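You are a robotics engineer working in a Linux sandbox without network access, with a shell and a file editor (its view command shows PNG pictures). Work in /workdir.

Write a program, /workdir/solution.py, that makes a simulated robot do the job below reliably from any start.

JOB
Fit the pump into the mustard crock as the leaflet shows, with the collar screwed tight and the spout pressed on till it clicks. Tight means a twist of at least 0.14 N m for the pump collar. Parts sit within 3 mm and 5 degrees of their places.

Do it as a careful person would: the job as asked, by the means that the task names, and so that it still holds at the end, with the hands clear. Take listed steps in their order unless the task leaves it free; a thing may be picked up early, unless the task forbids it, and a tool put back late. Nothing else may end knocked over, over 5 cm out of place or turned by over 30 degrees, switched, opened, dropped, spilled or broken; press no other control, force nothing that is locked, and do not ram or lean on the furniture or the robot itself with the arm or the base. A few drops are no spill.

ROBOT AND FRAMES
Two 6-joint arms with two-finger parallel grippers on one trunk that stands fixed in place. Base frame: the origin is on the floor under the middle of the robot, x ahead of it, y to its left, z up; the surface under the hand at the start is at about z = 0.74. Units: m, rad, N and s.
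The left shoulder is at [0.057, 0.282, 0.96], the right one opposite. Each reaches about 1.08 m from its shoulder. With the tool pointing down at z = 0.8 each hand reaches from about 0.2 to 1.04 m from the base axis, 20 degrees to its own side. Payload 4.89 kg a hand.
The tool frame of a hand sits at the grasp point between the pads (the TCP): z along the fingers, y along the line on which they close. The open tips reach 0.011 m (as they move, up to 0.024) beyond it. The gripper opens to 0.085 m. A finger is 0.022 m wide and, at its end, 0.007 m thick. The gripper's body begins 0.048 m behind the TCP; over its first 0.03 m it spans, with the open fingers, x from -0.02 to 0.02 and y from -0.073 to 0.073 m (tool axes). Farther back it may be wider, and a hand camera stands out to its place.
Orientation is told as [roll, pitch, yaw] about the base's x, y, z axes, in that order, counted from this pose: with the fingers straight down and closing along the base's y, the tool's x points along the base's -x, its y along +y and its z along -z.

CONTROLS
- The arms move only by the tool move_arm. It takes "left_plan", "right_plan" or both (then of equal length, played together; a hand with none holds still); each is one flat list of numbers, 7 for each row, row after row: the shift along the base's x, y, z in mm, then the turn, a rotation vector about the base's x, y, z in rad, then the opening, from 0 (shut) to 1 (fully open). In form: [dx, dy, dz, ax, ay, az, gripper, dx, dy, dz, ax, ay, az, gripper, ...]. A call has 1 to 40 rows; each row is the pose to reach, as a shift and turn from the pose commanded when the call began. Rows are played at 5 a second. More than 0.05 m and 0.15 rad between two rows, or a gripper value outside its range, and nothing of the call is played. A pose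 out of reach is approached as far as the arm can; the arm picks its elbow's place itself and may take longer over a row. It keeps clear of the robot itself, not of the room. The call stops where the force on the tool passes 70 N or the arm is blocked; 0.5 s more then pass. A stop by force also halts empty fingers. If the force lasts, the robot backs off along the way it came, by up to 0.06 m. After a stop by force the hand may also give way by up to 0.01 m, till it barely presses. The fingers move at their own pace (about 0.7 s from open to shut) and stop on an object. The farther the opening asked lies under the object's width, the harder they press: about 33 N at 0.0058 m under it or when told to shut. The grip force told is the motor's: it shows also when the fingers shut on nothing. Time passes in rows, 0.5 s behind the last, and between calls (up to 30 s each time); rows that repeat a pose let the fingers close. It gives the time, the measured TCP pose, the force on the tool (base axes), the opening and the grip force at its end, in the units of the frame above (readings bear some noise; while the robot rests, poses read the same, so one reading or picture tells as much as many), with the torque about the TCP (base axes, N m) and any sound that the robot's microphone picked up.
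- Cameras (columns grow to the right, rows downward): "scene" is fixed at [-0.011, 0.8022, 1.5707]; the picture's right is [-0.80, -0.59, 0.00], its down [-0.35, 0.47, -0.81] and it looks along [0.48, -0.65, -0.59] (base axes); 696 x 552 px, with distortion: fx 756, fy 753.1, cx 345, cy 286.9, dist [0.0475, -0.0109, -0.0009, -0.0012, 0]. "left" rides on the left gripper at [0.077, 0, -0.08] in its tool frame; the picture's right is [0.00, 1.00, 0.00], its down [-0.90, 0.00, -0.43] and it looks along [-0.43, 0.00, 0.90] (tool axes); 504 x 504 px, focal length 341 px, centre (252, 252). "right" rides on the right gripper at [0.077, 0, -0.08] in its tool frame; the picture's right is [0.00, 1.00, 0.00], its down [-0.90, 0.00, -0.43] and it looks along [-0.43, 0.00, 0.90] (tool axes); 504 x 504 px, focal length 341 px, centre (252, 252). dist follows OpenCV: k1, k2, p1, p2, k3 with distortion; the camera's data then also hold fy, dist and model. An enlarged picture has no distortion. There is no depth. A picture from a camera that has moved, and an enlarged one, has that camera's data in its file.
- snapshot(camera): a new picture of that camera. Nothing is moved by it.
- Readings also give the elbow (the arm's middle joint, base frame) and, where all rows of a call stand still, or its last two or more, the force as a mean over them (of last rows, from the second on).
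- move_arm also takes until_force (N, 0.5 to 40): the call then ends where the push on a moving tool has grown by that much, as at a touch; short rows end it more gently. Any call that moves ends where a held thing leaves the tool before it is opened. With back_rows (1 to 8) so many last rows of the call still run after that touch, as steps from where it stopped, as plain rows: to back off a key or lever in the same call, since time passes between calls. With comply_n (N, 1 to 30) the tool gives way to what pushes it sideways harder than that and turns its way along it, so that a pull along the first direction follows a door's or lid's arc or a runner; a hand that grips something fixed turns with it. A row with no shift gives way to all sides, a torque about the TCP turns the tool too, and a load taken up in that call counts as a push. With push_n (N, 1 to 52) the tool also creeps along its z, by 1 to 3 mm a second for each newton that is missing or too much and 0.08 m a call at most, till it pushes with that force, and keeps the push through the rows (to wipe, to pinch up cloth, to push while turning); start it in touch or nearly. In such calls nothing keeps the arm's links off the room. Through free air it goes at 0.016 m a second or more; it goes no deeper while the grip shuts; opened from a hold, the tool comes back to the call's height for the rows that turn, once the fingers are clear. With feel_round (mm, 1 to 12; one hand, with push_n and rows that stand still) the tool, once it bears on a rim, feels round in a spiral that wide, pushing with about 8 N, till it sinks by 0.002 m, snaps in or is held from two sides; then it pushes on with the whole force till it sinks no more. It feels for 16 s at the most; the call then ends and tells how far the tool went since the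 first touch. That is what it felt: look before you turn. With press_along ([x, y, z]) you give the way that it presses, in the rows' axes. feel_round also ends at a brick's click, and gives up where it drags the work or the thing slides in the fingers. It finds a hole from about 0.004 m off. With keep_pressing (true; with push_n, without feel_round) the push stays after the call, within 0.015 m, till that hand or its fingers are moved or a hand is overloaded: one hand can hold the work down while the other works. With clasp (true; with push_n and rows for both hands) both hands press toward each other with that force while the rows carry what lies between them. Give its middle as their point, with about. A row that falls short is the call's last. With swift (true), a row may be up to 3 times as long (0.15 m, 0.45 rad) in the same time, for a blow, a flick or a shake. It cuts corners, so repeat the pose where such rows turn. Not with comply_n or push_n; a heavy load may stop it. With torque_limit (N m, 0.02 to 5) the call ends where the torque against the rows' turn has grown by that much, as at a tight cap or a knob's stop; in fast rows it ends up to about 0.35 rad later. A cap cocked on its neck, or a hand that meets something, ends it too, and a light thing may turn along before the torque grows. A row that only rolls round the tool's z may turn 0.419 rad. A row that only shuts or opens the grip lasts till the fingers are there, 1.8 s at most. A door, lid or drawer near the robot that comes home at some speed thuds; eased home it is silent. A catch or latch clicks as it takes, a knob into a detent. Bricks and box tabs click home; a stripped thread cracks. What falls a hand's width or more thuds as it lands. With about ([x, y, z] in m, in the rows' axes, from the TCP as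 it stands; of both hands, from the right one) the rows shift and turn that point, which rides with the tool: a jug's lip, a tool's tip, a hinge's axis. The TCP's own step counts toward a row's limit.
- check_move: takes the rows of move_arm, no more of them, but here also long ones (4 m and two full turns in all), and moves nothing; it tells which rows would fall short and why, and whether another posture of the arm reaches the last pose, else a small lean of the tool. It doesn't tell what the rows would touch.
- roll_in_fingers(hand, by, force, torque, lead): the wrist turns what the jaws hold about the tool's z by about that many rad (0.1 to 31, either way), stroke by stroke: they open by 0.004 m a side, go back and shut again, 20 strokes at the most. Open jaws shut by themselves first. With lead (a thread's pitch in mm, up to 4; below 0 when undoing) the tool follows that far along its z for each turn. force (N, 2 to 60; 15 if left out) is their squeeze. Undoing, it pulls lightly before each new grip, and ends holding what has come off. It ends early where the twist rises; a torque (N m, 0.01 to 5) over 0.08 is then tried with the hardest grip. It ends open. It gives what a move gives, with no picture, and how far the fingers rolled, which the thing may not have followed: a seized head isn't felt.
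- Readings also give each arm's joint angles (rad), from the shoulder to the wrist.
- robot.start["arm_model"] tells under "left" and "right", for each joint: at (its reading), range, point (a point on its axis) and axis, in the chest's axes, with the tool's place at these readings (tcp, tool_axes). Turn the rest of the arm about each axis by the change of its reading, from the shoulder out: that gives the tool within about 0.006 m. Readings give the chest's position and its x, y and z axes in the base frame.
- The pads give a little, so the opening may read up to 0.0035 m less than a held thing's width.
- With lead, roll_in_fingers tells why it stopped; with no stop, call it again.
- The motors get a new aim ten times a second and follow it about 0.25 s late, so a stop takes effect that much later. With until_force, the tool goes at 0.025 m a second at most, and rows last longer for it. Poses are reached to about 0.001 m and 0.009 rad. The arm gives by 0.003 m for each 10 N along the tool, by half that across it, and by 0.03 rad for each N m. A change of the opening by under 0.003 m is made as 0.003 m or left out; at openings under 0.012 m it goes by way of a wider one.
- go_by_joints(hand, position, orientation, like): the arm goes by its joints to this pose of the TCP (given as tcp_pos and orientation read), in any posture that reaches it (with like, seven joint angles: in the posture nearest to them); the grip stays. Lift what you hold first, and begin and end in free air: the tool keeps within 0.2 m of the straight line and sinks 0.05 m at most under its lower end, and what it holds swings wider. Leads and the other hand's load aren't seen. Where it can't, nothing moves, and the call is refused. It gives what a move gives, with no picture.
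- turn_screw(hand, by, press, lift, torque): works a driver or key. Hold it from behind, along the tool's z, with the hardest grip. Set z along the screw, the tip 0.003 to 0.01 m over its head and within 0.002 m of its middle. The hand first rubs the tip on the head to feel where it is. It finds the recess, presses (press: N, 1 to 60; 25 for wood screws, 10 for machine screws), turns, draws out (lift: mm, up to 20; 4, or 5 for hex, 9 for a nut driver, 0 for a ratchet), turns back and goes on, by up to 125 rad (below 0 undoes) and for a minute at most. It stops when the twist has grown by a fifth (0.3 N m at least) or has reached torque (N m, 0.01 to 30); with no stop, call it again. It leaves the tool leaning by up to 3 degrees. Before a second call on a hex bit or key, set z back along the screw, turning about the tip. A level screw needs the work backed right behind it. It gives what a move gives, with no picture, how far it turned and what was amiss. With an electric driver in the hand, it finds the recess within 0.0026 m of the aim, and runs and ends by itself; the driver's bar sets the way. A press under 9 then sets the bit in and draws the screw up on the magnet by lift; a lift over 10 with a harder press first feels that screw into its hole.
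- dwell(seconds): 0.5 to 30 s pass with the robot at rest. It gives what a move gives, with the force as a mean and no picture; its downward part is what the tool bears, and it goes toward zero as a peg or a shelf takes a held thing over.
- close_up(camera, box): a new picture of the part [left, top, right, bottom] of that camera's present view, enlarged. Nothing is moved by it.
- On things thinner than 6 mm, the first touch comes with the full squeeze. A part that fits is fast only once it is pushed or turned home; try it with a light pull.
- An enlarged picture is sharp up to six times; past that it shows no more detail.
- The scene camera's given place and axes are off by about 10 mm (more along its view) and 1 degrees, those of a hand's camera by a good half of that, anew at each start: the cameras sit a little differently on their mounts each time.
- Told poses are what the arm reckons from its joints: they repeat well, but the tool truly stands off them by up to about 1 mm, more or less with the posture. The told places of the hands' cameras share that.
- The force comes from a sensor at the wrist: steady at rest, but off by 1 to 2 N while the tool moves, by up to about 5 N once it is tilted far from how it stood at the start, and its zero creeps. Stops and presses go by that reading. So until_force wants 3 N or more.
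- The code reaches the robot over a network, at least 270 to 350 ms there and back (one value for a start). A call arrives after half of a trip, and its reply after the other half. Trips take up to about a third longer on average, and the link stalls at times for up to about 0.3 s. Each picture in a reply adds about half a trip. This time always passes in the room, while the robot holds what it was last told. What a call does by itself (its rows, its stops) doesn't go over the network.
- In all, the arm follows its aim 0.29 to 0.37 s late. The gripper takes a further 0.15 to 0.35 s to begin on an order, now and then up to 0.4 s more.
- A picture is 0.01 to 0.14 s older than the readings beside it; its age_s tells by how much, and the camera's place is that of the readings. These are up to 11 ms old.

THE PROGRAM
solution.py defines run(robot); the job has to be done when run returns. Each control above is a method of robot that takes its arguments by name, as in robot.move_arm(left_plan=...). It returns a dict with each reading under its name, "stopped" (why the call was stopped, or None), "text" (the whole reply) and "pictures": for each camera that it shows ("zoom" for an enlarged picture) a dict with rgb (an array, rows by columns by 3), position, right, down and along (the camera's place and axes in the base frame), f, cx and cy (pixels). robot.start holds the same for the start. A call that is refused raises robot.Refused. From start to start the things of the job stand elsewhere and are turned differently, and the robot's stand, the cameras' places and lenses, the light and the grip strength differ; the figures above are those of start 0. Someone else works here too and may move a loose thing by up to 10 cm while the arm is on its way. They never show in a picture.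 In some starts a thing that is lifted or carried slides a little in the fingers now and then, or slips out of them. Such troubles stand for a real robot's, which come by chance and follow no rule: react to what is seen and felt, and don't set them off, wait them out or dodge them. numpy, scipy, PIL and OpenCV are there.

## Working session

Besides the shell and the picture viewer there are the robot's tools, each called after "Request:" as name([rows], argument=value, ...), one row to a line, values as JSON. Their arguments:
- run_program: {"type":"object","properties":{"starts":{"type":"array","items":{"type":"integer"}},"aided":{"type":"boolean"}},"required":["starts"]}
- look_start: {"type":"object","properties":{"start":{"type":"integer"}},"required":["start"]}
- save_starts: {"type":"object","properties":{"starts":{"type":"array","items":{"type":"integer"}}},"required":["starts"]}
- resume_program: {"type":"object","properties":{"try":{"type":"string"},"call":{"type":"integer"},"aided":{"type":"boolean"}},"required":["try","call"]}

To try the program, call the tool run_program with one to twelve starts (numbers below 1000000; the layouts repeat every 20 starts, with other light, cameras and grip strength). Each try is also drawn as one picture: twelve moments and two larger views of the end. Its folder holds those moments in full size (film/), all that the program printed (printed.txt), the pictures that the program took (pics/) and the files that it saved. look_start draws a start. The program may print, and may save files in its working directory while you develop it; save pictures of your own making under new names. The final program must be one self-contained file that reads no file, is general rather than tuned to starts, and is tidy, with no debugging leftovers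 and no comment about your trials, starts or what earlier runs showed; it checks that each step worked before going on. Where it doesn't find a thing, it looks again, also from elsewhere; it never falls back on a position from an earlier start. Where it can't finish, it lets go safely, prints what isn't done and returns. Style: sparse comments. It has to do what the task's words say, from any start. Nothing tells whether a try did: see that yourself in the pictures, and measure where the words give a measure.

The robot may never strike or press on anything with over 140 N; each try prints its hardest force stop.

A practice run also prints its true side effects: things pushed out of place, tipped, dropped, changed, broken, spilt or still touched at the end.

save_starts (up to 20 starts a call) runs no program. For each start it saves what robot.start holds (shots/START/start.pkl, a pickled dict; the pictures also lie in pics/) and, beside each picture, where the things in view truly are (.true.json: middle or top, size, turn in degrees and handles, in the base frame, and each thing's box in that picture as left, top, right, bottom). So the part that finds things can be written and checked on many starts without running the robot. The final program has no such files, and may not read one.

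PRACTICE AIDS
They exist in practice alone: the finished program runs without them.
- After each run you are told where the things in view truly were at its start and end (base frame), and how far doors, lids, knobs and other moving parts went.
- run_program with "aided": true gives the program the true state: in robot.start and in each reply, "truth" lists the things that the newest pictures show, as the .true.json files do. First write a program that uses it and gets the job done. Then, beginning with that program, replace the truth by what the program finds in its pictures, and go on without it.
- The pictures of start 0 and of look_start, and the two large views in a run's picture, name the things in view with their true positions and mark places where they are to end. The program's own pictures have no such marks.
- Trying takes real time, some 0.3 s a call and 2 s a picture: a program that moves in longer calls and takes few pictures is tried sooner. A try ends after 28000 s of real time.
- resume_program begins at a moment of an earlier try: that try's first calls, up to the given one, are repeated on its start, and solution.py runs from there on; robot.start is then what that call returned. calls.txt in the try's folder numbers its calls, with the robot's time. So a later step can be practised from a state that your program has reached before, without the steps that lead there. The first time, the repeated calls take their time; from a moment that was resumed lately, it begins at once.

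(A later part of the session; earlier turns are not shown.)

```bash
cd /workdir; cat src/f_find.py src/k_chain.py src/m_arms.py
```

```text
# ---------------------------------------------------------------- the parts

class Grip:
    """A part's pose in the tool's frame, and the width that the jaws close on."""

    def __init__(self, pose, width, contact):
        self.pose, self.width, self.contact = pose, width, contact


def grips(height, width, lean, depth, forward=0, turns=range(0, 360, 15), out=0):
    """Grips across a part at that height, or across a branch that far out along its x (mm, degrees). The tool
    leans away from the axis there; the point lies that deep behind the tips, and that far forward on the pads."""
    point, width, axis = np.array([out, 0, height]) * MM, width * MM, np.eye(3)[0 if out else 2]
    found = []
    for angle, sign in itertools.product(turns, (1, -1) if lean % 180 else (1,)):
        closing = turn(axis * angle * DEG) @ (0, 1, 0)
        along = turn(closing * sign * lean * DEG) @ -axis
        contact = point - forward * MM * unit(along * (along @ axis) - axis)
        tool = frame(contact - (tip_reach(width) - depth * MM) * along,
                     np.column_stack([np.cross(closing, along), closing, along]))
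        found.append(Grip(inverse(tool), width, point))
    return found


class Part:
    """A loose part. It goes in at the top of its guide and that deep below it, and may be let go up to
    leeway short of that (mm). Rests are the (roll, pitch) in degrees in which it may lie about.
    It can be put in from its grips; the spare grips serve only to move it."""

    def __init__(self, name, shape, guide, depth, leeway, rests, grips, spare_grips):
        self.name, self.shape, self.guide = name, shape, guide
        self.depth, self.leeway = depth * MM, leeway * MM
        self.rests, self.grips, self.spare_grips = rests, grips, spare_grips
        coloured = [solid for solid in shape.solids if solid.colour]
        self.colour = coloured[0].colour
        self.coat = np.concatenate([solid.skin for solid in coloured])
        if shape is BALL:
            # Only its top looks like steel; the rest mirrors what it lies on.
            self.coat = self.coat[self.coat[:, 2] > 11.5 * MM]
        self.spots = self.coat[::len(self.coat) // 40 + 1]

    def resting_axes(self):
        for roll, pitch in self.rests:
            yaws = [0] if self.shape is not SPOUT and pitch % 180 == 0 else np.arange(0, 360, 7.5)
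            yield Rotation.from_euler('xyz', [(roll, pitch, yaw) for yaw in yaws], True).as_matrix()

    def slack(self, shift, height, tilt, yaw=0):
        spin = [1e-3] * 3 if self.shape is BALL else [tilt, tilt, max(tilt, yaw)]
        return np.r_[np.array([shift, shift, height]) * MM, np.array(spin) * DEG]


LEANING = [(0, pitch) for pitch in (10, 22, 34, 46, 58, 72, 108)]
BESIDE_NOZZLE = (0, 15, -15, 30, -30, 180, 165, 195, 150, 210)
PARTS = {part.name: part for part in (
    Part('barrel', BARREL, 'crock', 91.7, 36, [(0, 0), (0, 85), (0, 180), *LEANING],
         grips(102.5, 30.6, 0, 5) + grips(103, 30.6, 20, 4.5, 4) + grips(76, 31, 90, 11) + grips(72, 31, 70, 9, 2),
         grips(40, 31, 90, 4) + grips(57, 31, 90, 4) + grips(12, 14, 90, 3) + grips(12, 14, 130, 3)
         + grips(102, 30.6, 50, 4) + grips(36, 31, 135, 5)),
    Part('ball', BALL, 'barrel', 0, 3, [(0, 0)],
         grips(8, 16, 0, 4.7) + grips(8, 16, 25, 3.5, 7) + grips(8, 16, 45, 3, 7) + grips(8, 16, 11, 3, -7), []),
    Part('plunger', PLUNGER, 'barrel', 55, 25, [(0, 0), (0, 94.3), (0, 180), *LEANING],
         grips(82, 12, 0, 14) + grips(80, 12, 25, 10) + grips(82, 12, 55, 3.6, -7) + grips(79, 12, 72, 3.6, -6)
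         + grips(73, 12, 90, 4.6) + grips(60, 12, 90, 5.5) + grips(47, 12, 90, 6.5),
         grips(6, 24, 90, 4) + grips(6, 24, 135, 4) + grips(30, 12, 90, 4) + grips(88, 12, 90, 4)),
    Part('collar', COLLAR, 'plunger', 56.3, 7, [(0, 0), (0, 90), (0, 180), (0, 20), (0, 117)],
         grips(11, 55, 0, 7) + grips(13, 55, 22, 6, 2) + grips(14, 55, 45, 8) + grips(12, 55, 70, 10),
         grips(29, 40, 0, 4) + grips(29, 40, 25, 4) + grips(9, 55, 90, 8) + grips(9, 55, 135, 8)),
    Part('spout', SPOUT, 'plunger', 13, 5,
         [(0, 0), (180, 0), (86, 10), (-86, 10), (40, 5), (-40, 5), (0, 30), (0, -30),
          (86, -45), (-86, -45), (0, -86)],
         grips(26.6, 36.5, 0, 15, 0, BESIDE_NOZZLE) + grips(26.6, 36.5, 25, 10, 0, BESIDE_NOZZLE)
         + grips(26.6, 36.5, 50, 10, 0, (0, 180))
         + grips(19, 8.2, 90, 4, turns=range(0, 180, 10), out=35),
         grips(12, 32.2, 90, 6) + grips(10, 32.2, 135, 5, 0, BESIDE_NOZZLE)))}


# ---------------------------------------------------------------- finding a part

def square_grid(reach, step):
    ticks = np.arange(-reach, reach + step / 2, step)
    return np.array([(x, y, 0) for x in ticks for y in ticks])


def likely_places(part, views, room, count=4):
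    """Where the pictures agree best on the part's colour."""
    board = room.things['board'].pose
    grid = np.stack(np.meshgrid(np.arange(-0.36, 0.32, 0.004), np.arange(-0.56, 0.56, 0.004), [0]), -1)[:, :, 0]
    by_leaflet = (grid[..., 0] > 0.14) & (np.abs(grid[..., 1]) < 0.32)
    grid = placed(board, grid) * (1, 1, 0)
    size = np.ptp(part.spots, axis=0)
    heights = room.table_z + np.arange(0.006, size.max() + 0.022, 0.008 + size.max() / 20)
    score = sum(colour_share(views, part.colour, grid + UP * z, room.blockers(part.name)) ** 3 for z in heights)
    score = cv2.GaussianBlur(score, (0, 0), np.median(size) / 0.018) * (1 - 0.8 * by_leaflet)
    peaks = (score == ndimage.maximum_filter(score, 9)) & (score > 0.05)
    return grid[peaks][np.argsort(-score[peaks])[:count]]


def poses_at(part, place, views, room):
    """The resting poses near the place that suit the pictures best."""
    others = room.occluders(part.name)
    shifts, nudges, ranked = square_grid(0.012, 0.004), square_grid(0.004, 0.002), []
    levels = {room.level_at(place + shift, part) for shift in square_grid(0.02, 0.02)}
    for rest, level in itertools.product(part.resting_axes(), levels):
        poses = [frame(place - (axes @ part.spots.mean(0)) * (1, 1, 0)
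                       + UP * (level - (part.shape.skin @ axes[2]).min()), axes) for axes in rest]
        points = np.array([placed(pose, part.spots) for pose in poses])[:, None] + shifts[:, None]
        shares = colour_share(views, part.colour, points.reshape(len(poses), -1, 3), room.blockers(part.name))
        shares = shares.reshape(points.shape[:3]).mean(2)
        scored = []
        for k in np.argsort(-shares.max(1))[:None if part.shape is PLUNGER else 4]:
            body = Body(part.shape, shifted(poses[k], shifts[shares[k].argmax()]))
            score, body = best_shift(views, body, nudges, others)
            scored.append((score + 0.3 * shares[k].max(), body))
        ranked.append(max(scored, key=first))
    return [body for _, body in sorted(ranked, key=first, reverse=True)[:6]]


def first(pair):
    return pair[0]


def match(part, body, views, room):
    """How surely the pictures show the part there, from 0 to 1."""
    others, points = room.occluders(part.name), placed(body.pose, part.coat)
    found, total = 4, 6
    for view in views:
        seen = body.shows(points + MM * unit(view.eye - points), view.eye, (*view.hands, *others))
        pixels = view.project(points)
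        pixels = pixels[seen & view.inside(pixels)]
        if len(pixels):
            found += sampled(view.colour(part.colour), 0.75 * pixels[None] + 0.25 * pixels.mean(0)).sum()
            total += len(pixels)
    by_colour = 1 / 2 if part.shape is BALL else 1 / 3
    return (found / total) ** by_colour * edge_share(views, body, others) ** (1 - by_colour)


def settled(part, body, room):
    """Lays the body exactly in a resting pose that it is near to, and on what is under it."""
    axes, tilt = body.pose[:3, :3], tilt_of(body.pose)
    if part.shape is not SPOUT:
        tilt = next((pitch * DEG for _, pitch in part.rests if abs(pitch * DEG - tilt) < 2.5 * DEG), tilt)
        axes = yawed(heading(axes[:, 2]) * (tilt > 0)) @ turn([0, tilt, 0])
    elif tilt < 2.5 * DEG:
        axes = yawed(heading(axes[:, 0]))
    pose = frame(body.middle - axes @ part.shape.middle, axes)
    lowest = min(placed(pose, part.shape.skin), key=lambda point: point[2])
    over = lowest[2] - room.level_at(lowest, part)
    return Body(part.shape, shifted(pose, -UP * over * (abs(over) < (9 if part.shape is BALL else 3.5) * MM)))


def alike(body, known):
    return (body.shape is known.shape and np.linalg.norm(body.middle - known.middle) < 0.01
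            and body.pose[:3, 2] @ known.pose[:3, 2] > 0.95)


def best_fit(part, guesses, views, room):
    """The guess that shows best once it is fitted, after its score."""
    slack = part.slack(5, 0.1 if part.shape is BALL else 3, 6)
    bodies = [settled(part, fitted(views, body, slack, (5, 4, 3, 2.5, 2, 1.5), room.occluders(part.name)), room)
              for body in guesses]
    return max(((match(part, body, views, room), body) for body in bodies), key=first)


def find(part, views, room, least=SURE):
    """The part as the pictures show it, or None."""
    found = [(least, None)]
    for place in likely_places(part, views, room):
        spot = place + UP * (room.table_z + 0.02)
        near = [view for view in views if view.inside(view.project(spot), 10)
                and room.things['crock'].shows(spot[None], view.eye, view.hands)[0]]
        near = sorted(near, key=lambda view: view.pixel_size(spot))[:6]
        if len(near) < 2:
            continue
        score, body = best_fit(part, poses_at(part, place, near, room), near, room)
        doubtful = any(alike(body, known) for known in room.false_sightings)
        if not doubtful and room.things['leaflet'].distance(body.middle[None]) > 0:
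            found.append((score, body))
            if score > 0.75:
                break
    return max(found, key=first)[1]


def best_of(part, options, shifts, views, room):
    """The option that shows best once it is shifted and fitted; in doubt the first, unshifted."""
    others = room.occluders(part.name)
    scored = sorted((best_shift(views, option, shifts, others) for option in options), key=first, reverse=True)
    slack = part.slack(1 if part.shape is BALL else 4, 4, 4, 8)
    bodies = [fitted(views, body, slack, (4, 3, 2, 1.5), others)
              for body in (options[0], *(body for _, body in scored[:3]))]
    shown = np.array([sum(len(view.lines(body, others)[0]) for view in views) for body in bodies])
    swung = np.array([np.linalg.norm(swing(body.pose[:3, 2], options[0].pose[:3, 2])) for body in bodies])
    scores = [match(part, body, views, room) for body in bodies] * np.sqrt(shown / (shown.max() + 1)) - 0.1 * swung
    scores[0] += 0.03
    return bodies[scores.argmax()]


# ---------------------------------------------------------------- arms

class Chain:
    """Kinematics of one arm, for trying out paths before they are run."""

    def __init__(self, model, chest):
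        self.live = [i for i, axis in enumerate(model['axis']) if any(axis)]
        self.zero = np.array(model['at'])[self.live]
        self.limits = np.array(model['range'])[self.live]
        self.points = placed(chest, np.array(model['point'])[self.live])
        self.axes = unit(np.array(model['axis'])[self.live] @ chest[:3, :3].T)
        self.tool = chest @ frame(model['tcp'], turn(turn_of(np.array(model['tool_axes']).T)))

    def forward(self, joints):
        spins = turn(self.axes * (joints - self.zero)[:, None])
        pose, points, axes = np.eye(4), [], []
        for spin, point, axis in zip(spins, self.points, self.axes):
            points.append(placed(pose, point))
            axes.append(pose[:3, :3] @ axis)
            pose = pose @ frame(point - spin @ point, spin)
        return pose @ self.tool, np.array(points), np.array(axes)

    def follow(self, poses, joints):
        """Joint angles and wrist points along the poses; None if the arm can't follow."""
        wrists = []
        for goal in poses:
            before = joints
            for _ in range(8):
                pose, points, axes = self.forward(joints)
                error = np.r_[goal[:3, 3] - pose[:3, 3], turn_of(goal[:3, :3] @ pose[:3, :3].T)]
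                if np.abs(error).max() < 0.002:
                    break
                jacobian = np.vstack([np.cross(axes, pose[:3, 3] - points).T, axes.T])
                joints = joints + np.linalg.solve(jacobian.T @ jacobian + 1e-5 * np.eye(6), jacobian.T @ error)
            else:
                return None
            room = np.minimum(joints - self.limits[:, 0], self.limits[:, 1] - joints)
            straight = abs(np.sin(joints[4])) < 0.25 or joints[2] < 0.3
            if room.min() < 0.06 or straight or np.abs(joints - before).max() > 0.6:
                return None
            wrists.append(points[3:])
        return joints, np.array(wrists)


def between(start, end, step=0.04, turn_step=0.13, extra_turns=0):
    """Poses on the straight line to end; the roll about the tool's z may go the long way round."""
    shift = end[:3, 3] - start[:3, 3]
    lean = swing(start[:3, 2], end[:3, 2])
    rest = (turn(lean) @ start[:3, :3]).T @ end[:3, :3]
    roll = heading(rest[:, 0]) + 2 * np.pi * extra_turns
    count = int(max(np.linalg.norm(shift) / step, np.hypot(np.linalg.norm(lean), roll) / turn_step)) + 1
    return [frame(start[:3, 3] + shift * s, turn(lean * s) @ start[:3, :3] @ yawed(roll * s))
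            for s in np.arange(1, count + 1) / count]


def gently(poses):
    return [pose for pair in zip(poses, poses[1:]) for pose in between(*pair, 0.012, 0.07)]


def rows_of(start, poses, opening):
    rows, last = [], np.zeros(3)
    for pose in poses:
        vector = turn_of(pose[:3, :3] @ start[:3, :3].T)
        last = min((vector + k * 2 * np.pi * unit(vector) for k in (0, -1, 1)),
                   key=lambda option: np.linalg.norm(option - last))
        rows += [*(pose[:3, 3] - start[:3, 3]) / MM, *last, opening]
    return [float(value) for value in rows]


class Arms:
    """The robot's calls, with the newest readings."""

    def __init__(self, robot):
        self.robot, self.reading = robot, robot.start
        chest = frame(robot.start['chest position'], np.array(robot.start['chest axes']).T)
        self.chains = {side: Chain(robot.start['arm_model'][side], chest) for side in SIDES}
        self.sounds = ''
        self.mounts = dict.fromkeys(SIDES, MOUNT)
        self.openings = {side: self.gap(side) for side in SIDES}

    def call(self, name, **arguments):
        try:
            reply = getattr(self.robot, name)(**arguments)
        except self.robot.Refused as refusal:
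            raise Mishap(refusal) from refusal
        self.reading = {**self.reading, **reply}
        self.sounds += str(reply.get('heard') or '')
        return reply

    def tool(self, side):
        axes = Rotation.from_euler('xyz', self.reading[side + '_orientation']).as_matrix()
        return frame(self.reading[side + '_tcp_pos'], axes @ FINGERS_DOWN)

    def gap(self, side):
        return float(np.clip(self.reading[side + '_finger_gap'], 0, FULL_GAP))

    def joints(self, side):
        return np.array(self.reading[side + '_joint angles'])[self.chains[side].live]

    def hand(self, side):
        return Body(hand_shape(round(self.gap(side), 3)), self.tool(side))

    def play(self, side, poses, opening=None, **options):
        """Runs the tool through the poses; tells why it stopped early, if it did."""
        if opening is not None:
            self.openings[side] = opening
        start = self.tool(side)
        for row in range(0, len(poses), MOST_ROWS):
            batch = poses[row:row + MOST_ROWS]
            plan = rows_of(start, batch, min(self.openings[side] / FULL_GAP, 1))
            stopped = self.call('move_arm', **{side + '_plan': plan}, **options)['stopped']
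            if stopped:
                return stopped
            start = batch[-1]
        return None

    def travel(self, side, poses, opening=None):
        self.play(side, poses + poses[-1:], opening)
        return np.linalg.norm(self.tool(side)[:3, 3] - poses[-1][:3, 3]) < 0.01

    def line(self, side, goal, step=0.03, **options):
        return self.play(side, between(self.tool(side), goal, step), **options)

    def jaws(self, side, opening):
        self.play(side, [self.tool(side)] * 3, opening)

    def in_reach(self, side, poses):
        stride = len(poses) // (MOST_ROWS - 1) + 1
        plan = rows_of(self.tool(side), poses[stride - 1::stride] + poses[-1:], min(self.openings[side] / FULL_GAP, 1))
        try:
            return 'fall short' not in self.robot.check_move(**{side + '_plan': plan})['text']
        except self.robot.Refused:
            return False

    def look(self, side, points=None):
        """A picture from the hand's camera, enlarged round the points if there are any."""
        if points is None:
            picture = self.call('snapshot', camera=side)['pictures'][side]
        else:
            local = placed(inverse(self.tool(side) @ self.mounts[side]), points)
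            pixels = (local[:, :2] / local[:, 2:].clip(0.02) * FOCAL + PICTURE / 2).clip(0, PICTURE)
            half = int(np.clip(np.ptp(pixels, axis=0).max() / 2 + 12, PICTURE / 10, PICTURE / 2))
            middle = ((pixels.min(0) + pixels.max(0)) / 2).clip(half, PICTURE - half).astype(int)
            box = [int(edge) for edge in (*middle - half, *middle + half)]
            picture = self.call('close_up', camera=side, box=box)['pictures']['zoom']
        return View(picture, side, self.tool(side), self.mounts[side], [self.hand(each) for each in SIDES])
```

```bash
cd /workdir; cat src/n_room.py src/o_survey.py src/p_plan.py
```

```text
# ---------------------------------------------------------------- getting about

class Room:
    """What is known to stand on the table, and ways round it."""

    def __init__(self, arms):
        self.arms = arms
        self.things = {}
        self.false_sightings = []
        self.table_z = TABLE_Z

    def set_board(self, pose):
        for name, shape in (('board', BOARD), ('stands', STANDS), ('cup', CUP), ('leaflet', LEAFLET_ROOM)):
            self.things[name] = Body(shape, pose)

    def level_at(self, point, part):
        """The height of what the part would stand on there."""
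        x, y, _ = placed(inverse(self.things['board'].pose), point)
        if part.shape is BALL and np.hypot(x - CUP_SEAT[0], y - CUP_SEAT[1]) < 8 * MM:
            return self.table_z + BOARD_THICKNESS + CUP_SEAT[2]
        return self.table_z + BOARD_THICKNESS * (abs(x) < 0.12 and abs(y) < 0.27)

    def bodies(self, *without):
        return [body for name, body in self.things.items() if name not in without]

    def occluders(self, *without):
        return self.bodies('leaflet', *without)

    def blockers(self, *without):
        return self.bodies('leaflet', 'board', 'cup', *without)

    def clearance(self, points, poses, *without):
        """The least distance to the room of tool-frame points carried through the poses."""
        points = np.concatenate([placed(pose, points) for pose in poses])
        return min(points[:, 2].min() - self.table_z, *(body.distance(points) for body in self.bodies(*without)), 1)

    def follows(self, side, poses, joints):
        """The joints at the end of the poses, if the arm gets there with its wrist clear."""
        result = self.arms.chains[side].follow(poses, joints)
        if result is None:
            return None
        wrists = result[1].reshape(-1, 3)
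        gaps = [wrists[:, 2].min() - self.table_z, *(body.distance(wrists, 0.1) for body in self.bodies())]
        return result[0] if min(gaps) > WRIST_RADIUS else None

    def routes(self, side, start, goal, joints, points, *without):
        """Ways from start to goal that keep the points clear, each with the joints at its end."""
        margin = min(0.02, self.clearance(points, [start, goal], *without) - 2 * MM)
        lowest = max(start[2, 3], goal[2, 3])
        for height in (None, *(max(lowest, self.table_z + rise) for rise in (0.2, 0.28, 0.36))):
            stops = [start, goal]
            if height:
                stops[1:1] = [shifted(pose, UP * (height - pose[2, 3])) for pose in stops]
            for extra_turns in (0, 1, -1):
                poses = [pose for k, pair in enumerate(zip(stops, stops[1:]))
                         for pose in between(*pair, extra_turns=extra_turns * (2 * k + 2 == len(stops)))]
                if margin > 0 and self.clearance(points, poses, *without) >= margin:
                    end = self.follows(side, poses, joints)
                    if end is not None:
                        yield poses, end
                elif not extra_turns:
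                    break

    def go(self, side, goal, opening=FULL_GAP):
        """Takes the empty hand to the goal; False if there is no way."""
        points = hand_shape(round(opening, 3)).skin
        if self.clearance(points, [self.arms.tool(side)]) < 3 * MM:
            self.arms.line(side, backed(self.arms.tool(side)), 0.005, until_force=8)
        for poses, _ in self.routes(side, self.arms.tool(side), goal, self.arms.joints(side), points):
            if self.arms.in_reach(side, poses):
                return self.arms.travel(side, poses, opening)
        return False

    def park(self, side):
        spot = np.array([0.45, 0.42 * SIDES[side], self.table_z + 0.36])
        if np.linalg.norm(self.arms.tool(side)[:3, 3] - spot) > 0.01:
            any(self.go(side, frame(spot, tool_axes(yaw))) for yaw in (0, -SIDES[side], SIDES[side]))

    def visit(self, side, goal, opening=FULL_GAP):
        self.park(other(side))
        return self.go(side, goal, opening)

    def views(self, side, aims, points=None):
        """Pictures from those of the (target, distance, azimuth, elevation) that the hand gets to."""
        self.park(other(side))
        return [self.arms.look(side, points) for aim in aims if self.go(side, viewpoint(*aim))]

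    def views_round(self, spot, distance=0.33, points=None):
        """Pictures of a spot from all round, taken by the hand on its side of the board."""
        side = 'left' if spot[1] > self.things['board'].pose[1, 3] else 'right'
        ways = ((0, 85), (-80, 50), (-150, 65), (50, 60))
        return self.views(side, [(spot, distance, azimuth * SIDES[side], up) for azimuth, up in ways], points)


def other(side):
    return 'right' if side == 'left' else 'left'


# ---------------------------------------------------------------- the first look round

def board_in(views):
    """The board's pose from the blue in the pictures; None unless all of it shows."""
    points = []
    for view in views:
        count, labels, stats, _ = cv2.connectedComponentsWithStats(
            cv2.erode((view.blue() > 0.65).astype(np.uint8), np.ones((5, 5), np.uint8)))
        for label in range(1, count):
            if stats[label, cv2.CC_STAT_AREA] > 1500:
                pixels = np.argwhere(labels == label)[::5, ::-1]
                points.append(view.on_plane(pixels, TABLE_Z + BOARD_THICKNESS)[:, :2])
    if not points:
        return None
    middle, size, angle = cv2.minAreaRect(np.concatenate(points).astype(np.float32))
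    if np.abs(np.sort(size) - (0.24, 0.54)).max() > 0.06:
        return None
    yaw = wrapped(2 * (angle + 90 * (size[0] > size[1])) * DEG) / 2
    return frame((*middle, TABLE_Z + BOARD_THICKNESS), yawed(yaw))


def survey(room):
    """Finds the board and the crock, and how each camera sits on its hand. Returns the pictures."""
    arms, views = room.arms, []
    for ahead, aside in ((0.57, 0.17), (0.57, 0.36), (0.7, 0.05), (0.45, 0.2)):
        for side, sign in SIDES.items():
            views += room.views(side, [((ahead, aside * sign, TABLE_Z), 0.44, 0, 90)])
        board = board_in(views)
        if board is not None:
            break
    else:
        raise GiveUp('the board was not found')
    room.set_board(board)
    room.things['crock'] = Body(CROCK, board)
    for side in reversed(SIDES):
        sign = SIDES[side]
        flank, middle = placed(board, [(-0.03, 0.18 * sign, 0.01), (-0.02, 0.03 * sign, 0.06)])
        views += room.views(side, [(flank, 0.38, -80 * sign, 55), (middle, 0.32, -80 * sign, 40),
                                   (middle, 0.3, -150 * sign, 65), (middle, 0.3, 0, 90),
                                   (middle, 0.3, 70 * sign, 65), ((flank + middle) / 2, 0.34, 0, 48)])
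    slack = np.array([0.02, 0.02, 0.005, 1e-5, 1e-5, 0.05])
    bodies, stands = [room.things['crock'], room.things['board']], [room.things['stands']]
    bodies = adjust(views, bodies, [slack] * 2, (30, 25, 20, 12, 8, 5, 4), stands, arms.mounts, by_blue=True)
    stands = [Body(STANDS, bodies[1].pose)]
    crock, board = adjust(views, bodies, [slack] * 2, (3, 2.5, 2, 2, 1.5, 1.5), stands, arms.mounts)
    room.set_board(frame((*board.pose[:2, 3], crock.pose[2, 3]), board.pose[:3, :3]))
    room.things['crock'] = crock
    room.table_z = crock.pose[2, 3] - BOARD_THICKNESS
    return views


# ---------------------------------------------------------------- choosing a grip

APPROACH = 0.06
HOVER = 0.045
MOST_LEAN = 58 * DEG
TOPS = {'crock': 0.115, 'barrel': 0.1071, 'plunger': 0.092}


def backed(tool, distance=APPROACH):
    return shifted(tool, -distance * tool[:3, 2])


def lean_of(tool):
    return np.pi - tilt_of(tool)


def angle_between(pose, goal):
    return np.linalg.norm(turn_of(goal[:3, :3] @ pose[:3, :3].T))


def mouth_of(part, room):
    return placed(room.things[part.guide].pose, UP * TOPS[part.guide])


def seat_of(part, room):
    seat = mouth_of(part, room) - UP * part.depth
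    if part.shape is COLLAR:
        seat[:2] = room.things['crock'].pose[:2, 3]
    return seat


def shortfall(part, grip, seated_tool, room):
    """How far above its seat the part is when the hand can go no deeper."""
    points = hand_shape(round(grip.width, 3)).skin
    for rise in np.arange(0, 0.06, 0.002):
        if room.clearance(points, [shifted(seated_tool, UP * rise)], part.name) > 1.5 * MM:
            return rise
    return np.inf


def loaded(part, grip):
    """The points of the hand and of what it holds, in the tool's frame."""
    return np.concatenate([hand_shape(round(grip.width, 3)).skin, placed(grip.pose, part.shape.skin)])


def lifted(part, grip, grasp, room):
    """The tool's pose once the part is drawn straight up out of its surroundings."""
    for rise in (0.05, 0.08, 0.11, 0.14):
        tool = shifted(grasp, UP * rise)
        if room.clearance(loaded(part, grip), [tool], part.name) > 4 * MM:
            break
    return tool


def ranked_grips(part, grips, room):
    """(side, grip, opening) for the grips that have room, the best first."""
    body, ranked = room.things[part.name], []
    aside = placed(inverse(room.things['board'].pose), body.middle)[1]
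    for grip in grips:
        grasp = body.pose @ inverse(grip.pose)
        if lean_of(grasp) > MOST_LEAN:
            continue
        shut = room.clearance(hand_shape(round(grip.width, 3)).skin, [grasp], part.name)
        options = []
        for play in (0.02, 0.012, 0.007) if shut > 0.8 * MM else ():
            way = [backed(grasp, distance) for distance in (0, 0.015, 0.035, APPROACH)]
            gap = min(shut, room.clearance(hand_shape(round(grip.width + play, 3)).skin, way, part.name))
            if gap > 0.8 * MM:
                options.append((3 * MM / gap + 4 * MM / play, grip.width + play))
        for side, sign in SIDES.items() if options else ():
            cost = (min(options)[0] + lean_of(grasp) + 0.7 * lean_of(inverse(grip.pose)) + 40 * grip.contact[0]
                    - 10 * grip.contact[2]
                    + 0.2 * angle_between(grasp, frame(axes=FINGERS_DOWN)) - 4 * sign * np.clip(aside, -0.15, 0.15))
            ranked.append((cost, side, grip, min(options)[1]))
    return [entry[1:] for entry in sorted(ranked, key=first)]


def seated_tools(part, grip, grasp, front, room):
    """The tool's poses with the part in its seat, the best first."""
    tools = []
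    for yaw in np.arange(-180, 180, 15) * DEG:
        tool = frame(seat_of(part, room), yawed(front + yaw)) @ inverse(grip.pose)
        cost = 0.3 * angle_between(tool, grasp) + angle_between(tool, frame(axes=FINGERS_DOWN))
        tools.append((cost + tool[0, 2] * 0.6 + 1.5 * abs(yaw) * (part.shape is SPOUT), tool))
    return [tool for _, tool in sorted(tools, key=first)]


def plan_placing(part, side, grip, start, joints, front, room, before=()):
    """A way on which the arm brings the held part over its seat and can then lower it; or None."""
    for seated in seated_tools(part, grip, start, front, room)[:14]:
        short = shortfall(part, grip, seated, room)
        if short > part.leeway:
            continue
        hover, release = shifted(seated, UP * (part.depth + HOVER)), shifted(seated, UP * short)
        placing = between(hover, release) + between(release, backed(release))
        for way, end in itertools.islice(room.routes(side, start, hover, joints, loaded(part, grip), part.name), 1):
            if room.follows(side, placing, end) is not None and room.arms.in_reach(side, [*before, *way, *placing]):
                return way
    return None


Pick = collections.namedtuple('Pick', 'side grip opening way path joints')


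def picks(part, grips, room):
    """Ways to take the part: the way ends at the backed pose, the path and joints with the part lifted."""
    arms = room.arms
    for side, grip, opening in ranked_grips(part, grips, room)[:40]:
        grasp = room.things[part.name].pose @ inverse(grip.pose)
        picking = between(backed(grasp), grasp) + between(grasp, lifted(part, grip, grasp, room))
        points = hand_shape(round(opening, 3)).skin
        for way, joints in room.routes(side, arms.tool(side), backed(grasp), arms.joints(side), points):
            joints = room.follows(side, picking, joints)
            if joints is not None and arms.in_reach(side, way + picking):
                yield Pick(side, grip, opening, way, way + picking, joints)
                break


def plan_picking(part, front, room):
    """A pick after which the arm can also put the part in; or None."""
    for pick in picks(part, part.grips, room):
        if plan_placing(part, pick.side, pick.grip, pick.path[-1], pick.joints, front, room, pick.path):
            return pick
    return None


def laying_tools(part, pick, room):
    """The tool's poses with the part standing, or else lying, on the free table before the board."""
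    start, held = pick.path[-1], placed(pick.grip.pose, part.shape.skin)
    pitched = [frame(axes=turn(start[:3, 1] * pitch * DEG) @ start[:3, :3]) for pitch in range(-120, 121)]
    pitched = [tool for tool in pitched if lean_of(tool) < MOST_LEAN]
    for tilt in (0, np.pi / 2):
        tool = min(pitched, key=lambda tool: abs(tilt_of(tool @ pick.grip.pose) - tilt))
        if abs(tilt_of(tool @ pick.grip.pose) - tilt) > 3 * DEG:
            continue
        turned = [frame(axes=yawed(yaw * DEG)) @ tool for yaw in range(0, 360, 30)]
        turned.sort(key=lambda tool: angle_between(tool, frame(axes=FINGERS_DOWN)))
        for tool, aside in itertools.product(turned[:8], (0.15, 0.28, 0)):
            spot = placed(room.things['board'].pose, (-0.21, aside * SIDES[pick.side], -BOARD_THICKNESS))
            points = placed(tool, held)
            tool = shifted(tool, spot - np.r_[points[:, :2].mean(0), points[:, 2].min()])
            if min(body.distance(placed(tool, held)) for body in room.bodies(part.name)) > 0.03:
                yield tool


def plan_laying(part, room):
    """A pick, and a pose to lay the part in from which it is easier to take; or (None, None)."""
    for pick in picks(part, part.grips + part.spare_grips, room):
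        points = hand_shape(round(pick.grip.width + 0.012, 3)).skin
        for tool in laying_tools(part, pick, room):
            if room.clearance(points, [tool, backed(tool)], part.name) < 0.8 * MM:
                continue
            above = lifted(part, pick.grip, tool, room)
            ways = room.routes(pick.side, pick.path[-1], above, pick.joints, loaded(part, pick.grip), part.name)
            for way, joints in itertools.islice(ways, 1):
                down = between(above, tool) + between(tool, backed(tool))
                if room.follows(pick.side, down, joints) is not None:
                    if room.arms.in_reach(pick.side, pick.path + way + down):
                        return pick, tool @ pick.grip.pose
    return None, None
```

```bash
cd /workdir; cat src/q_job.py
```

```text
# ---------------------------------------------------------------- the job

TIGHT = 0.22
STROKE = 3.0
LEAD = 3 * MM
THREAD_TRAVEL = 9 * MM
BALL_SEAT = 27 * MM


class Job:
    def __init__(self, robot):
        self.arms = Arms(robot)
        self.room = Room(self.arms)
        self.things = self.room.things
        self.seated = set()
        self.stale = set()
        self.front = np.pi
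        self.side = 'left'
        self.held = self.grip = self.source = None

    def prepare(self):
        views = survey(self.room)
        for name in ('barrel', 'spout', 'collar', 'plunger', 'ball'):
            body = find(PARTS[name], views, self.room)
            if body:
                self.things[name] = body
        self.front = heading(-self.things['board'].pose[:3, 0])

    def persist(self, step, part):
        """Does the step, with a new look and another go after each mishap."""
        for go in range(10):
            try:
                if go:
                    self.look_again(part)
                return step(part)
            except Mishap as trouble:
                print(f'{part.name}: {trouble}')
                self.stale.add(part.name)
                self.put_back()
        raise GiveUp(f'the {part.name} went wrong too often')

    def fit(self, part):
        if part.name not in self.seated:
            self.fetch(part)
            self.insert(part)
            if not self.in_seat(part, list(SIDES)):
                raise Mishap('it is not in its seat')

    # ------------------------------------------------------------ looking

    def look_again(self, part):
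        """Finds the crock anew, and sees whether the part is on it."""
        room, crock = self.room, self.things['crock']
        views = [view for side, sign in SIDES.items() for view in room.views(
            side, [(crock.middle, 0.4, 0, 90), (crock.middle, 0.38, -80 * sign, 50)])]
        _, moved = best_shift(views, crock, square_grid(0.12, 0.003), [])
        moved = fitted(views, moved, np.array([0.005, 0.005] + [1e-5] * 4), (4, 3, 2, 1.5), [])
        if edge_share(views, moved, []) < 0.4:
            raise Mishap('the crock does not show')
        for name in ('crock', *self.seated - {'ball'}):
            body = self.things[name]
            self.things[name] = Body(body.shape, shifted(body.pose, moved.middle - crock.middle))
        mouth = mouth_of(part, room)
        if not any(room.visit(self.side, viewpoint(mouth, 0.25, azimuth, 60)) for azimuth in (0, 40, -40)):
            raise Mishap('the hand did not get to the crock')
        self.in_seat(part, self.watch(mouth))

    def locate(self, part):
        """Looks for the part round its last place, then all over the table."""
        room, board = self.room, self.things['board'].pose
        last = self.things.pop(part.name, None)
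        rounds = [[np.r_[last.middle[:2], room.table_z + 0.02]]] if last else []
        for ahead in (-0.08, 0.07, -0.22):
            rounds.append([placed(board, (ahead, aside, 0.01)) for aside in (0.08, 0.33, -0.08, -0.33)])
        for spots in rounds:
            views = [view for spot in spots for view in room.views_round(spot)]
            for _ in range(3):
                sighting = find(part, views, room, 0.8 * SURE)
                if sighting is None:
                    break
                if self.confirm(part, sighting):
                    return
        if not room.false_sightings:
            raise GiveUp(f'the {part.name} was not found')
        room.false_sightings.clear()
        raise Mishap('it shows nowhere else')

    def confirm(self, part, body):
        """Fits the part anew to enlarged pictures of the place where it seems to be."""
        room, reach = self.room, part.shape.radius + 0.02
        views = room.views_round(body.middle, 0.28, body.middle + square_grid(reach, reach))
        if len(views) > 1:
            place = placed(body.pose, part.spots.mean(0)) * (1, 1, 0)
            score, better = best_fit(part, [body, *poses_at(part, place, views, room)], views, room)
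            if score < SURE + 0.13 * (part.shape is not BALL):
                room.false_sightings.append(body)
                return False
            body = better
        self.things[part.name] = body
        self.stale.discard(part.name)
        return True

    def glance(self, part):
        """Brings the part's pose up to date from the working hand's camera."""
        body, others = self.things[part.name], self.room.occluders(part.name)
        view = self.arms.look(self.side, body.skin())
        _, body = best_shift([view], body, square_grid(0.006, 0.0015), others)
        body = fitted([view], body, part.slack(4, 0.3, 0.2, 4), (3, 2, 1.5, 1, 1), others)
        if match(part, body, [view], self.room) < 0.85 * SURE:
            raise Mishap('it is not where it was')
        self.things[part.name] = body
        return body

    def watch(self, target):
        """Brings the other hand's camera to the target's side. Tells whose cameras now see it."""
        side = other(self.side)
        self.things['hand'] = hand = self.arms.hand(self.side)
        ring = target + np.array(list(itertools.product((-0.02, 0.02), (-0.02, 0.02), (-0.02, 0, 0.02))))
        stands = [viewpoint(target, 0.3, -azimuth * SIDES[side], elevation)
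                  for elevation in (22, 35) for azimuth in (85, 60, 110, 35)]
        stands.sort(key=lambda tool: hand.hides(ring, placed(tool, CAMERA_AT)).sum() // 4)
        there = any(self.room.go(side, tool) for tool in stands)
        del self.things['hand']
        return [self.side, side] if there else [self.side]

    def measure(self, part, sides, options, shifts):
        """Fits the crock with what sits in it, and the best of the part's options, to new pictures.
        None unless they show the part."""
        room, foot = self.room, self.things['crock'].pose[:3, 3]
        span = np.concatenate([options[0].skin(), mouth_of(part, room) + square_grid(0.04, 0.04)])
        span[:, 2] = span[:, 2].clip(foot[2] + 0.085)
        views = [self.arms.look(side, np.concatenate([span + UP * 0.01, [foot + UP * 0.09]])) for side in sides]
        names = ['crock', *sorted(self.seated - {'ball', part.name})]
        heights = [self.things[name].pose[2, 3] for name in names]
        stack = [Body(self.things[name].shape, frame((*foot[:2], z))) for name, z in zip(names, heights)]
        slacks = [np.r_[0.5 * MM, 0.5 * MM, (2 if name == 'crock' else 0.5) * MM, [0.1 * DEG] * 3] for name in names]
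        body = best_of(part, options, shifts, views, room)
        *stack, body = adjust(views, stack + [body], slacks + [part.slack(1, 1, 1, 2)], (4, 3, 2, 1.5, 1, 1, 0.7),
                              room.occluders(part.name, *names), joined=len(names))
        if edge_share(views, stack[0], stack[1:] + [body]) < 0.4:
            raise Mishap('the crock is not where it was')
        for name, each, z in zip(names, stack, heights):
            self.things[name] = Body(each.shape, frame((*each.pose[:2, 3], z), each.pose[:3, :3]))
        return body if match(part, body, views, room) > SURE else None

    def in_seat(self, part, sides):
        """Whether the part sits on the crock as it should."""
        if part.shape is BALL:
            fits = self.ball_shows()
            if fits:
                self.things.pop('ball', None)
        else:
            seat = seat_of(part, self.room)
            yaws = np.arange(0, 360, 4) * DEG if part.shape is SPOUT else [0]
            options = [Body(part.shape, frame(seat, yawed(self.front + yaw))) for yaw in yaws]
            shifts = np.concatenate([square_grid(0.002, 0.002) + UP * rise for rise in np.arange(-0.01, 0.04, 0.002)])
            body = self.measure(part, sides, options, shifts)
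            fits = False
            if body:
                self.things[part.name] = body
                self.stale.discard(part.name)
                miss = body.pose[:3, 3] - seat_of(part, self.room)
                fits = miss[2] < 3 * MM and np.hypot(*miss[:2]) < 4 * MM and tilt_of(body.pose) < 5 * DEG
        (self.seated.add if fits else self.seated.discard)(part.name)
        return fits

    def ball_shows(self):
        """Looks down the barrel for the ball's outline."""
        mouth = mouth_of(PARTS['ball'], self.room)
        if not any(self.room.visit(self.side, viewpoint(mouth, 0.19, azimuth, 90)) for azimuth in (0, 60, -60)):
            raise Mishap('the camera did not get over the barrel')
        views = [self.arms.look(self.side, mouth + square_grid(0.015, 0.015))]
        barrel = fitted(views, self.things['barrel'], PARTS['barrel'].slack(2, 0.1, 0.1), (2, 1.5, 1), [])
        ball = Body(BALL, frame(placed(barrel.pose, UP * BALL_SEAT)))
        _, ball = best_shift(views, ball, square_grid(0.0016, 0.0004), [])
        ball = fitted(views, ball, PARTS['ball'].slack(0.5, 0.1, 0), (0.5, 0.5), [])
        return edge_share(views, ball, []) > 0.6

    # ------------------------------------------------------------ picking and carrying

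    def fetch(self, part):
        arms, room = self.arms, self.room
        if part.name in self.stale or part.name not in self.things:
            self.locate(part)
        # Till the jaws have proved it, this may be a false sighting.
        room.false_sightings.append(self.things[part.name])
        for side in SIDES:
            room.park(side)
        pick, lay = plan_picking(part, self.front, room), None
        if pick is None:
            pick, lay = plan_laying(part, room)
        if pick is None:
            raise Mishap('there is no way to take it')
        self.side, self.grip = pick.side, pick.grip
        if not arms.travel(self.side, pick.way, pick.opening):
            raise Mishap('the hand did not get there')
        self.grasp(part, self.grip)
        room.false_sightings.clear()
        self.held, self.source = part, self.things.pop(part.name).pose
        self.stale.add(part.name)
        tool = arms.tool(self.side)
        eased = shifted(tool, UP * 0.012)
        self.carry(between(tool, eased, 0.005) + gently([eased, lifted(part, self.grip, tool, room)]))
        if lay is not None:
            self.source = lay
            raise Mishap('it has to be laid down for another grip')

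    def grasp(self, part, grip):
        """Comes in from the backed pose, with a look before and after, and shuts the jaws."""
        arms, side = self.arms, self.side
        grasp = self.glance(part).pose @ inverse(grip.pose)
        arms.line(side, backed(grasp, 0.045))
        if arms.line(side, grasp, 0.005, until_force=5):
            arms.line(side, backed(arms.tool(side), 1 * MM))
        try:
            miss = placed(inverse(arms.tool(side)), (self.glance(part).pose @ inverse(grip.pose))[:3, 3])
            if abs(miss[2]) > 3.5 * MM or np.hypot(*miss[:2]) > 6 * MM:
                raise Mishap('the fingers are not round it')
            if abs(miss[1]) > 0.7 * MM or abs(miss[0]) > 2 * MM:
                shift = arms.tool(side)[:3, :2] @ miss[:2]
                arms.line(side, shifted(arms.tool(side), shift * (1, 1, shift[2] > 0)), until_force=5)
            opening = arms.openings[side]
            arms.jaws(side, 0)
            if abs(arms.gap(side) - grip.width) > 3.5 * MM:
                arms.jaws(side, opening)
                raise Mishap('the jaws did not close on it')
        except Mishap:
            arms.line(side, backed(arms.tool(side)), 0.02)
            raise

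    def carry(self, poses, **options):
        arms, side = self.arms, self.side
        arms.play(side, poses, **options)
        if arms.gap(side) < max(self.grip.width - 8 * MM, self.grip.width / 2):
            self.set_free()
            arms.line(side, shifted(arms.tool(side), UP * 0.04), 0.02)
            raise Mishap('it slipped out of the fingers')

    def set_free(self):
        self.things[self.held.name] = Body(self.held.shape, self.arms.tool(self.side) @ self.grip.pose)
        self.held = None

    def release(self):
        arms, side = self.arms, self.side
        arms.jaws(side, min(arms.gap(side) + 0.012, FULL_GAP))
        arms.line(side, backed(arms.tool(side), 0.015), 0.005)
        arms.line(side, backed(arms.tool(side), APPROACH - 0.015), 0.02)

    def put_back(self):
        """Sets what the hand holds down where it was taken from, or else straight below."""
        arms, room, side, part = self.arms, self.room, self.side, self.held
        if not part:
            return
        room.park(other(side))
        home = self.source @ inverse(self.grip.pose)
        ways = room.routes(side, arms.tool(side), lifted(part, self.grip, home, room), arms.joints(side),
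                           loaded(part, self.grip))
        arms.play(side, gently([arms.tool(side), *next(ways, [[]])[0]]))
        down = min(arms.tool(side)[2, 3] - home[2, 3], 0.3) + 0.003
        arms.line(side, shifted(arms.tool(side), -UP * down), 0.005, until_force=4)
        self.set_free()
        self.release()

    # ------------------------------------------------------------ putting in

    def hover(self, part):
        """Carries the part to above its seat and brings the other camera up."""
        arms, room, side = self.arms, self.room, self.side
        room.park(other(side))
        way = plan_placing(part, side, self.grip, arms.tool(side), arms.joints(side), self.front, room)
        if way is None:
            raise Mishap('there is no way to put it in from this grip')
        self.carry(gently([arms.tool(side), *way]) + way[-1:])
        if np.linalg.norm(arms.tool(side)[:3, 3] - way[-1][:3, 3]) > 0.01:
            raise Mishap('the arm did not get there with it')
        return self.watch(mouth_of(part, room) + UP * 0.02)

    def see_grip(self, part, sides):
        """Measures how the part sits in the fingers, where it may have slid or swung."""
        tool = self.arms.tool(self.side)
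        pose = tool @ self.grip.pose
        pitches, slides = [0], np.arange(-8, 3)[:, None] * UP * MM
        if part.shape is not BALL:
            pitches = sorted(range(-90, 91, 5), key=abs)
            slides = np.array([(x, 0, z) for x in range(-12, 13, 2) for z in range(-20, 21, 2)]) * MM @ tool[:3, :3].T
        options = [Body(part.shape, twisted(pose, np.r_[0, 0, 0, tool[:3, 1] * pitch * DEG],
                                            placed(pose, self.grip.contact))) for pitch in pitches]
        body = self.measure(part, sides, options, slides)
        if body is None:
            self.carry([tool])
            raise Mishap('it does not show in the hand as it should')
        self.grip = Grip(inverse(tool) @ body.pose, self.grip.width, self.grip.contact)
        return body.pose

    def aim(self, part, sides):
        """Brings the part square over its guide; False if it has swung too far for that."""
        for _ in range(4):
            pose = self.see_grip(part, sides)
            upright = np.zeros(3) if part.shape is BALL else swing(pose[:3, 2], UP)
            if np.linalg.norm(upright) > 12 * DEG:
                return False
            shift = mouth_of(part, self.room) + UP * 0.007 - pose[:3, 3]
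            tool = self.arms.tool(self.side)
            goal = twisted(tool, np.r_[shift, upright], pose[:3, 3])
            self.carry(between(tool, goal, 0.01, 0.05) + [goal], until_force=6)
            if np.linalg.norm(shift) < (3 if part.shape is BALL else 1.5) * MM and np.linalg.norm(upright) < 1.5 * DEG:
                break
        return True

    def lower(self, part):
        """Lowers the part as far as the hand can go with it; False if it catches on the way."""
        arms, room = self.arms, self.room
        above = arms.tool(self.side)
        foot = (above @ self.grip.pose)[:3, 3]
        entered = shifted(above, mouth_of(part, room) - UP * min(0.7 * part.depth, 0.04) - foot)
        seated = shifted(above, seat_of(part, room) - foot)
        short = min(shortfall(part, self.grip, seated, room), part.leeway + 4 * MM)
        end = shifted(seated, UP * (short if short or part.shape is BALL else -3 * MM))
        way = between(above, entered, 0.004) + between(entered, end, 0.004)
        self.carry([pose for pose in way if pose[2, 3] > end[2, 3]] + [end], until_force=5)
        if arms.tool(self.side)[2, 3] - seated[2, 3] < min(short, part.leeway) + 4.5 * MM:
            return True
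        self.carry(between(arms.tool(self.side), above, 0.005))
        return False

    def insert(self, part):
        sides = self.hover(part)
        for _ in range(5):
            if not self.aim(part, sides):
                sides = self.hover(part)
            elif self.lower(part):
                self.set_free()
                self.release()
                return
        raise Mishap('it caught on the way in')

    # ------------------------------------------------------------ making fast

    def take_seated(self, part, grip):
        if not self.room.visit(self.side, backed(self.things[part.name].pose @ inverse(grip.pose)), grip.width + 0.014):
            raise Mishap('the hand did not get there')
        self.grasp(part, grip)

    def leave_seated(self, part, grip):
        """Lets go and gives the part's pose as the cameras then see it."""
        self.things[part.name] = Body(part.shape, self.arms.tool(self.side) @ grip.pose)
        self.release()
        if not self.in_seat(part, self.watch(self.things[part.name].middle)):
            raise Mishap('it has left its seat')
        return self.things[part.name].pose

    def roll(self, angle, step, lead=0, **options):
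        """Turns the hand about the upright, following that lead. Tells how far, and what stopped it."""
        start = self.arms.tool(self.side)
        poses = [twisted(start, np.r_[0, 0, lead * a / (2 * np.pi), 0, 0, a], start[:3, 3])
                 for a in np.linspace(0, angle, int(abs(angle) / step) + 2)[1:]]
        stopped = self.arms.play(self.side, poses, **options)
        done = heading(self.arms.tool(self.side)[:3, 0]) - heading(start[:3, 0])
        return wrapped(done - angle / 2) + angle / 2, stopped or ''

    def tighten(self, part):
        """Screws the collar down till the twist rises, then slowly till that has passed what counts as tight."""
        self.fit(part)
        arms, side, grip = self.arms, self.side, part.grips[0]
        self.things['collar'] = Body(COLLAR, frame(self.things['collar'].pose[:3, 3], yawed(STROKE / 2)))
        self.take_seated(part, grip)
        slow, tight = 0, False
        for _ in range(16):
            if slow:
                done, stopped = self.roll(-0.58, 0.015, LEAD, torque_limit=TIGHT)
            else:
                done, stopped = self.roll(-STROKE, 0.1, LEAD, torque_limit=0.08)
            tight = slow and 'torque' in stopped
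            if tight or stopped and 'torque' not in stopped:
                break
            slow = 2 if stopped else max(slow - 1, 0)
            # The jaws open between strokes, so each stroke's twist counts from nothing.
            arms.jaws(side, grip.width + 0.012)
            self.roll(-done, 0.25)
            arms.jaws(side, 0)
        pose = self.leave_seated(part, grip)
        if not tight or pose[2, 3] > seat_of(part, self.room)[2] - THREAD_TRAVEL + 2.5 * MM:
            raise Mishap('it is not tight yet')

    def press(self, part):
        """Turns the spout's nozzle to the front and presses the spout on till it clicks."""
        self.fit(part)
        arms, side, pose = self.arms, self.side, self.things['spout'].pose
        for force in (27, 27, 33, 39, 39):
            off = wrapped(self.front - heading(pose[:3, 0]))
            if 'snap' in arms.sounds and abs(off) < 2 * DEG:
                return
            step = np.clip(off, -1.7, 1.7)
            halfway = frame(axes=yawed(heading(pose[:3, 0]) + step / 2))
            grip = min((grip for grip in part.grips if lean_of(inverse(grip.pose)) < DEG and not grip.contact[0]),
                       key=lambda grip: angle_between(halfway @ inverse(grip.pose), frame(axes=FINGERS_DOWN))
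                       + 3 * abs(grip.pose[1, 0]))
            self.things['spout'] = Body(SPOUT, frame(pose[:3, 3], yawed(heading(pose[:3, 0]))))
            self.take_seated(part, grip)
            self.roll(step, 0.1)
            if step == off and 'snap' not in arms.sounds:
                arms.line(side, shifted(arms.tool(side), -UP * 0.018), 0.002, until_force=force)
            pose = self.leave_seated(part, grip)
        raise GiveUp('the spout did not click on facing the front')


def run(robot):
    job = Job(robot)
    steps = [(f'fit the {name}', job.fit, part) for name, part in PARTS.items()]
    steps.insert(-1, ('screw the collar tight', job.tighten, PARTS['collar']))
    steps.append(('press the spout on', job.press, PARTS['spout']))
    try:
        job.prepare()
        while steps:
            job.persist(*steps[0][1:])
            del steps[0]
    except (GiveUp, Mishap) as trouble:
        print(f'Stopped: {trouble}. Not done: ' + ', '.join(step[0] for step in steps))
        job.put_back()
    else:
        print('The pump is fitted.')
    for side in SIDES:
        job.room.park(side)
```

```bash
cd /workdir; cat dev/ed.py; ls runs | tail -30; grep -n "snap\|70" runs/026_start342/log.txt | tail -5; tail -25 runs/026_start342/calls.txt | cut -c1-260
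```

```text
def sub(f,a,b):
    f='/workdir/'+f; s=open(f).read(); assert s.count(a)==1,(f,s.count(a),a); open(f,'w').write(s.replace(a,b))
023_start206
023_start207
023_start208
023_start210
023_start212
023_start213
023_start214
023_start215
023_start217
023_start219
024_start300
024_start303
024_start304
024_start308
024_start309
024_start313
024_start315
024_start318
025_start320
025_start323
025_start324
025_start328
026_start300
026_start313
026_start342
026_start345
026_start346
026_start352
026_start354
026_start357
62:located collar None err [ 0.2 -1.2  1.3] tilt 0.0/0 [ 629.2 -178.2  770.3]
83:== collar None at 770 s
128:  glance o70 spout m0.81 e0.78 err [-0.5  1.3  0.5] tilt 178.9/180 yaw -180.0
156:   [1649] stop left stopped in row 10 (left hand): the force on the to snap [593.4 -15.8 940.7] [0.7, -1.0, 1.2] 0.03
870 1623.2 s move_arm
871 1623.5 s close_up
872 1623.9 s close_up
873 1626.0 s check_move
874 1629.8 s move_arm
875 1630.2 s check_move
876 1637.4 s move_arm
877 1637.7 s close_up
878 1639.1 s move_arm
879 1642.1 s move_arm
880 1642.4 s close_up
881 1644.8 s move_arm
882 1646.4 s move_arm
883 1649.2 s move_arm
884 1651.1 s move_arm
885 1652.7 s move_arm
886 1654.3 s move_arm
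887 1654.6 s check_move
888 1658.4 s move_arm
889 1658.7 s close_up
890 1659.2 s close_up
891 1661.1 s check_move
892 1664.7 s move_arm
893 1665.0 s check_move
894 1668.8 s move_arm
```

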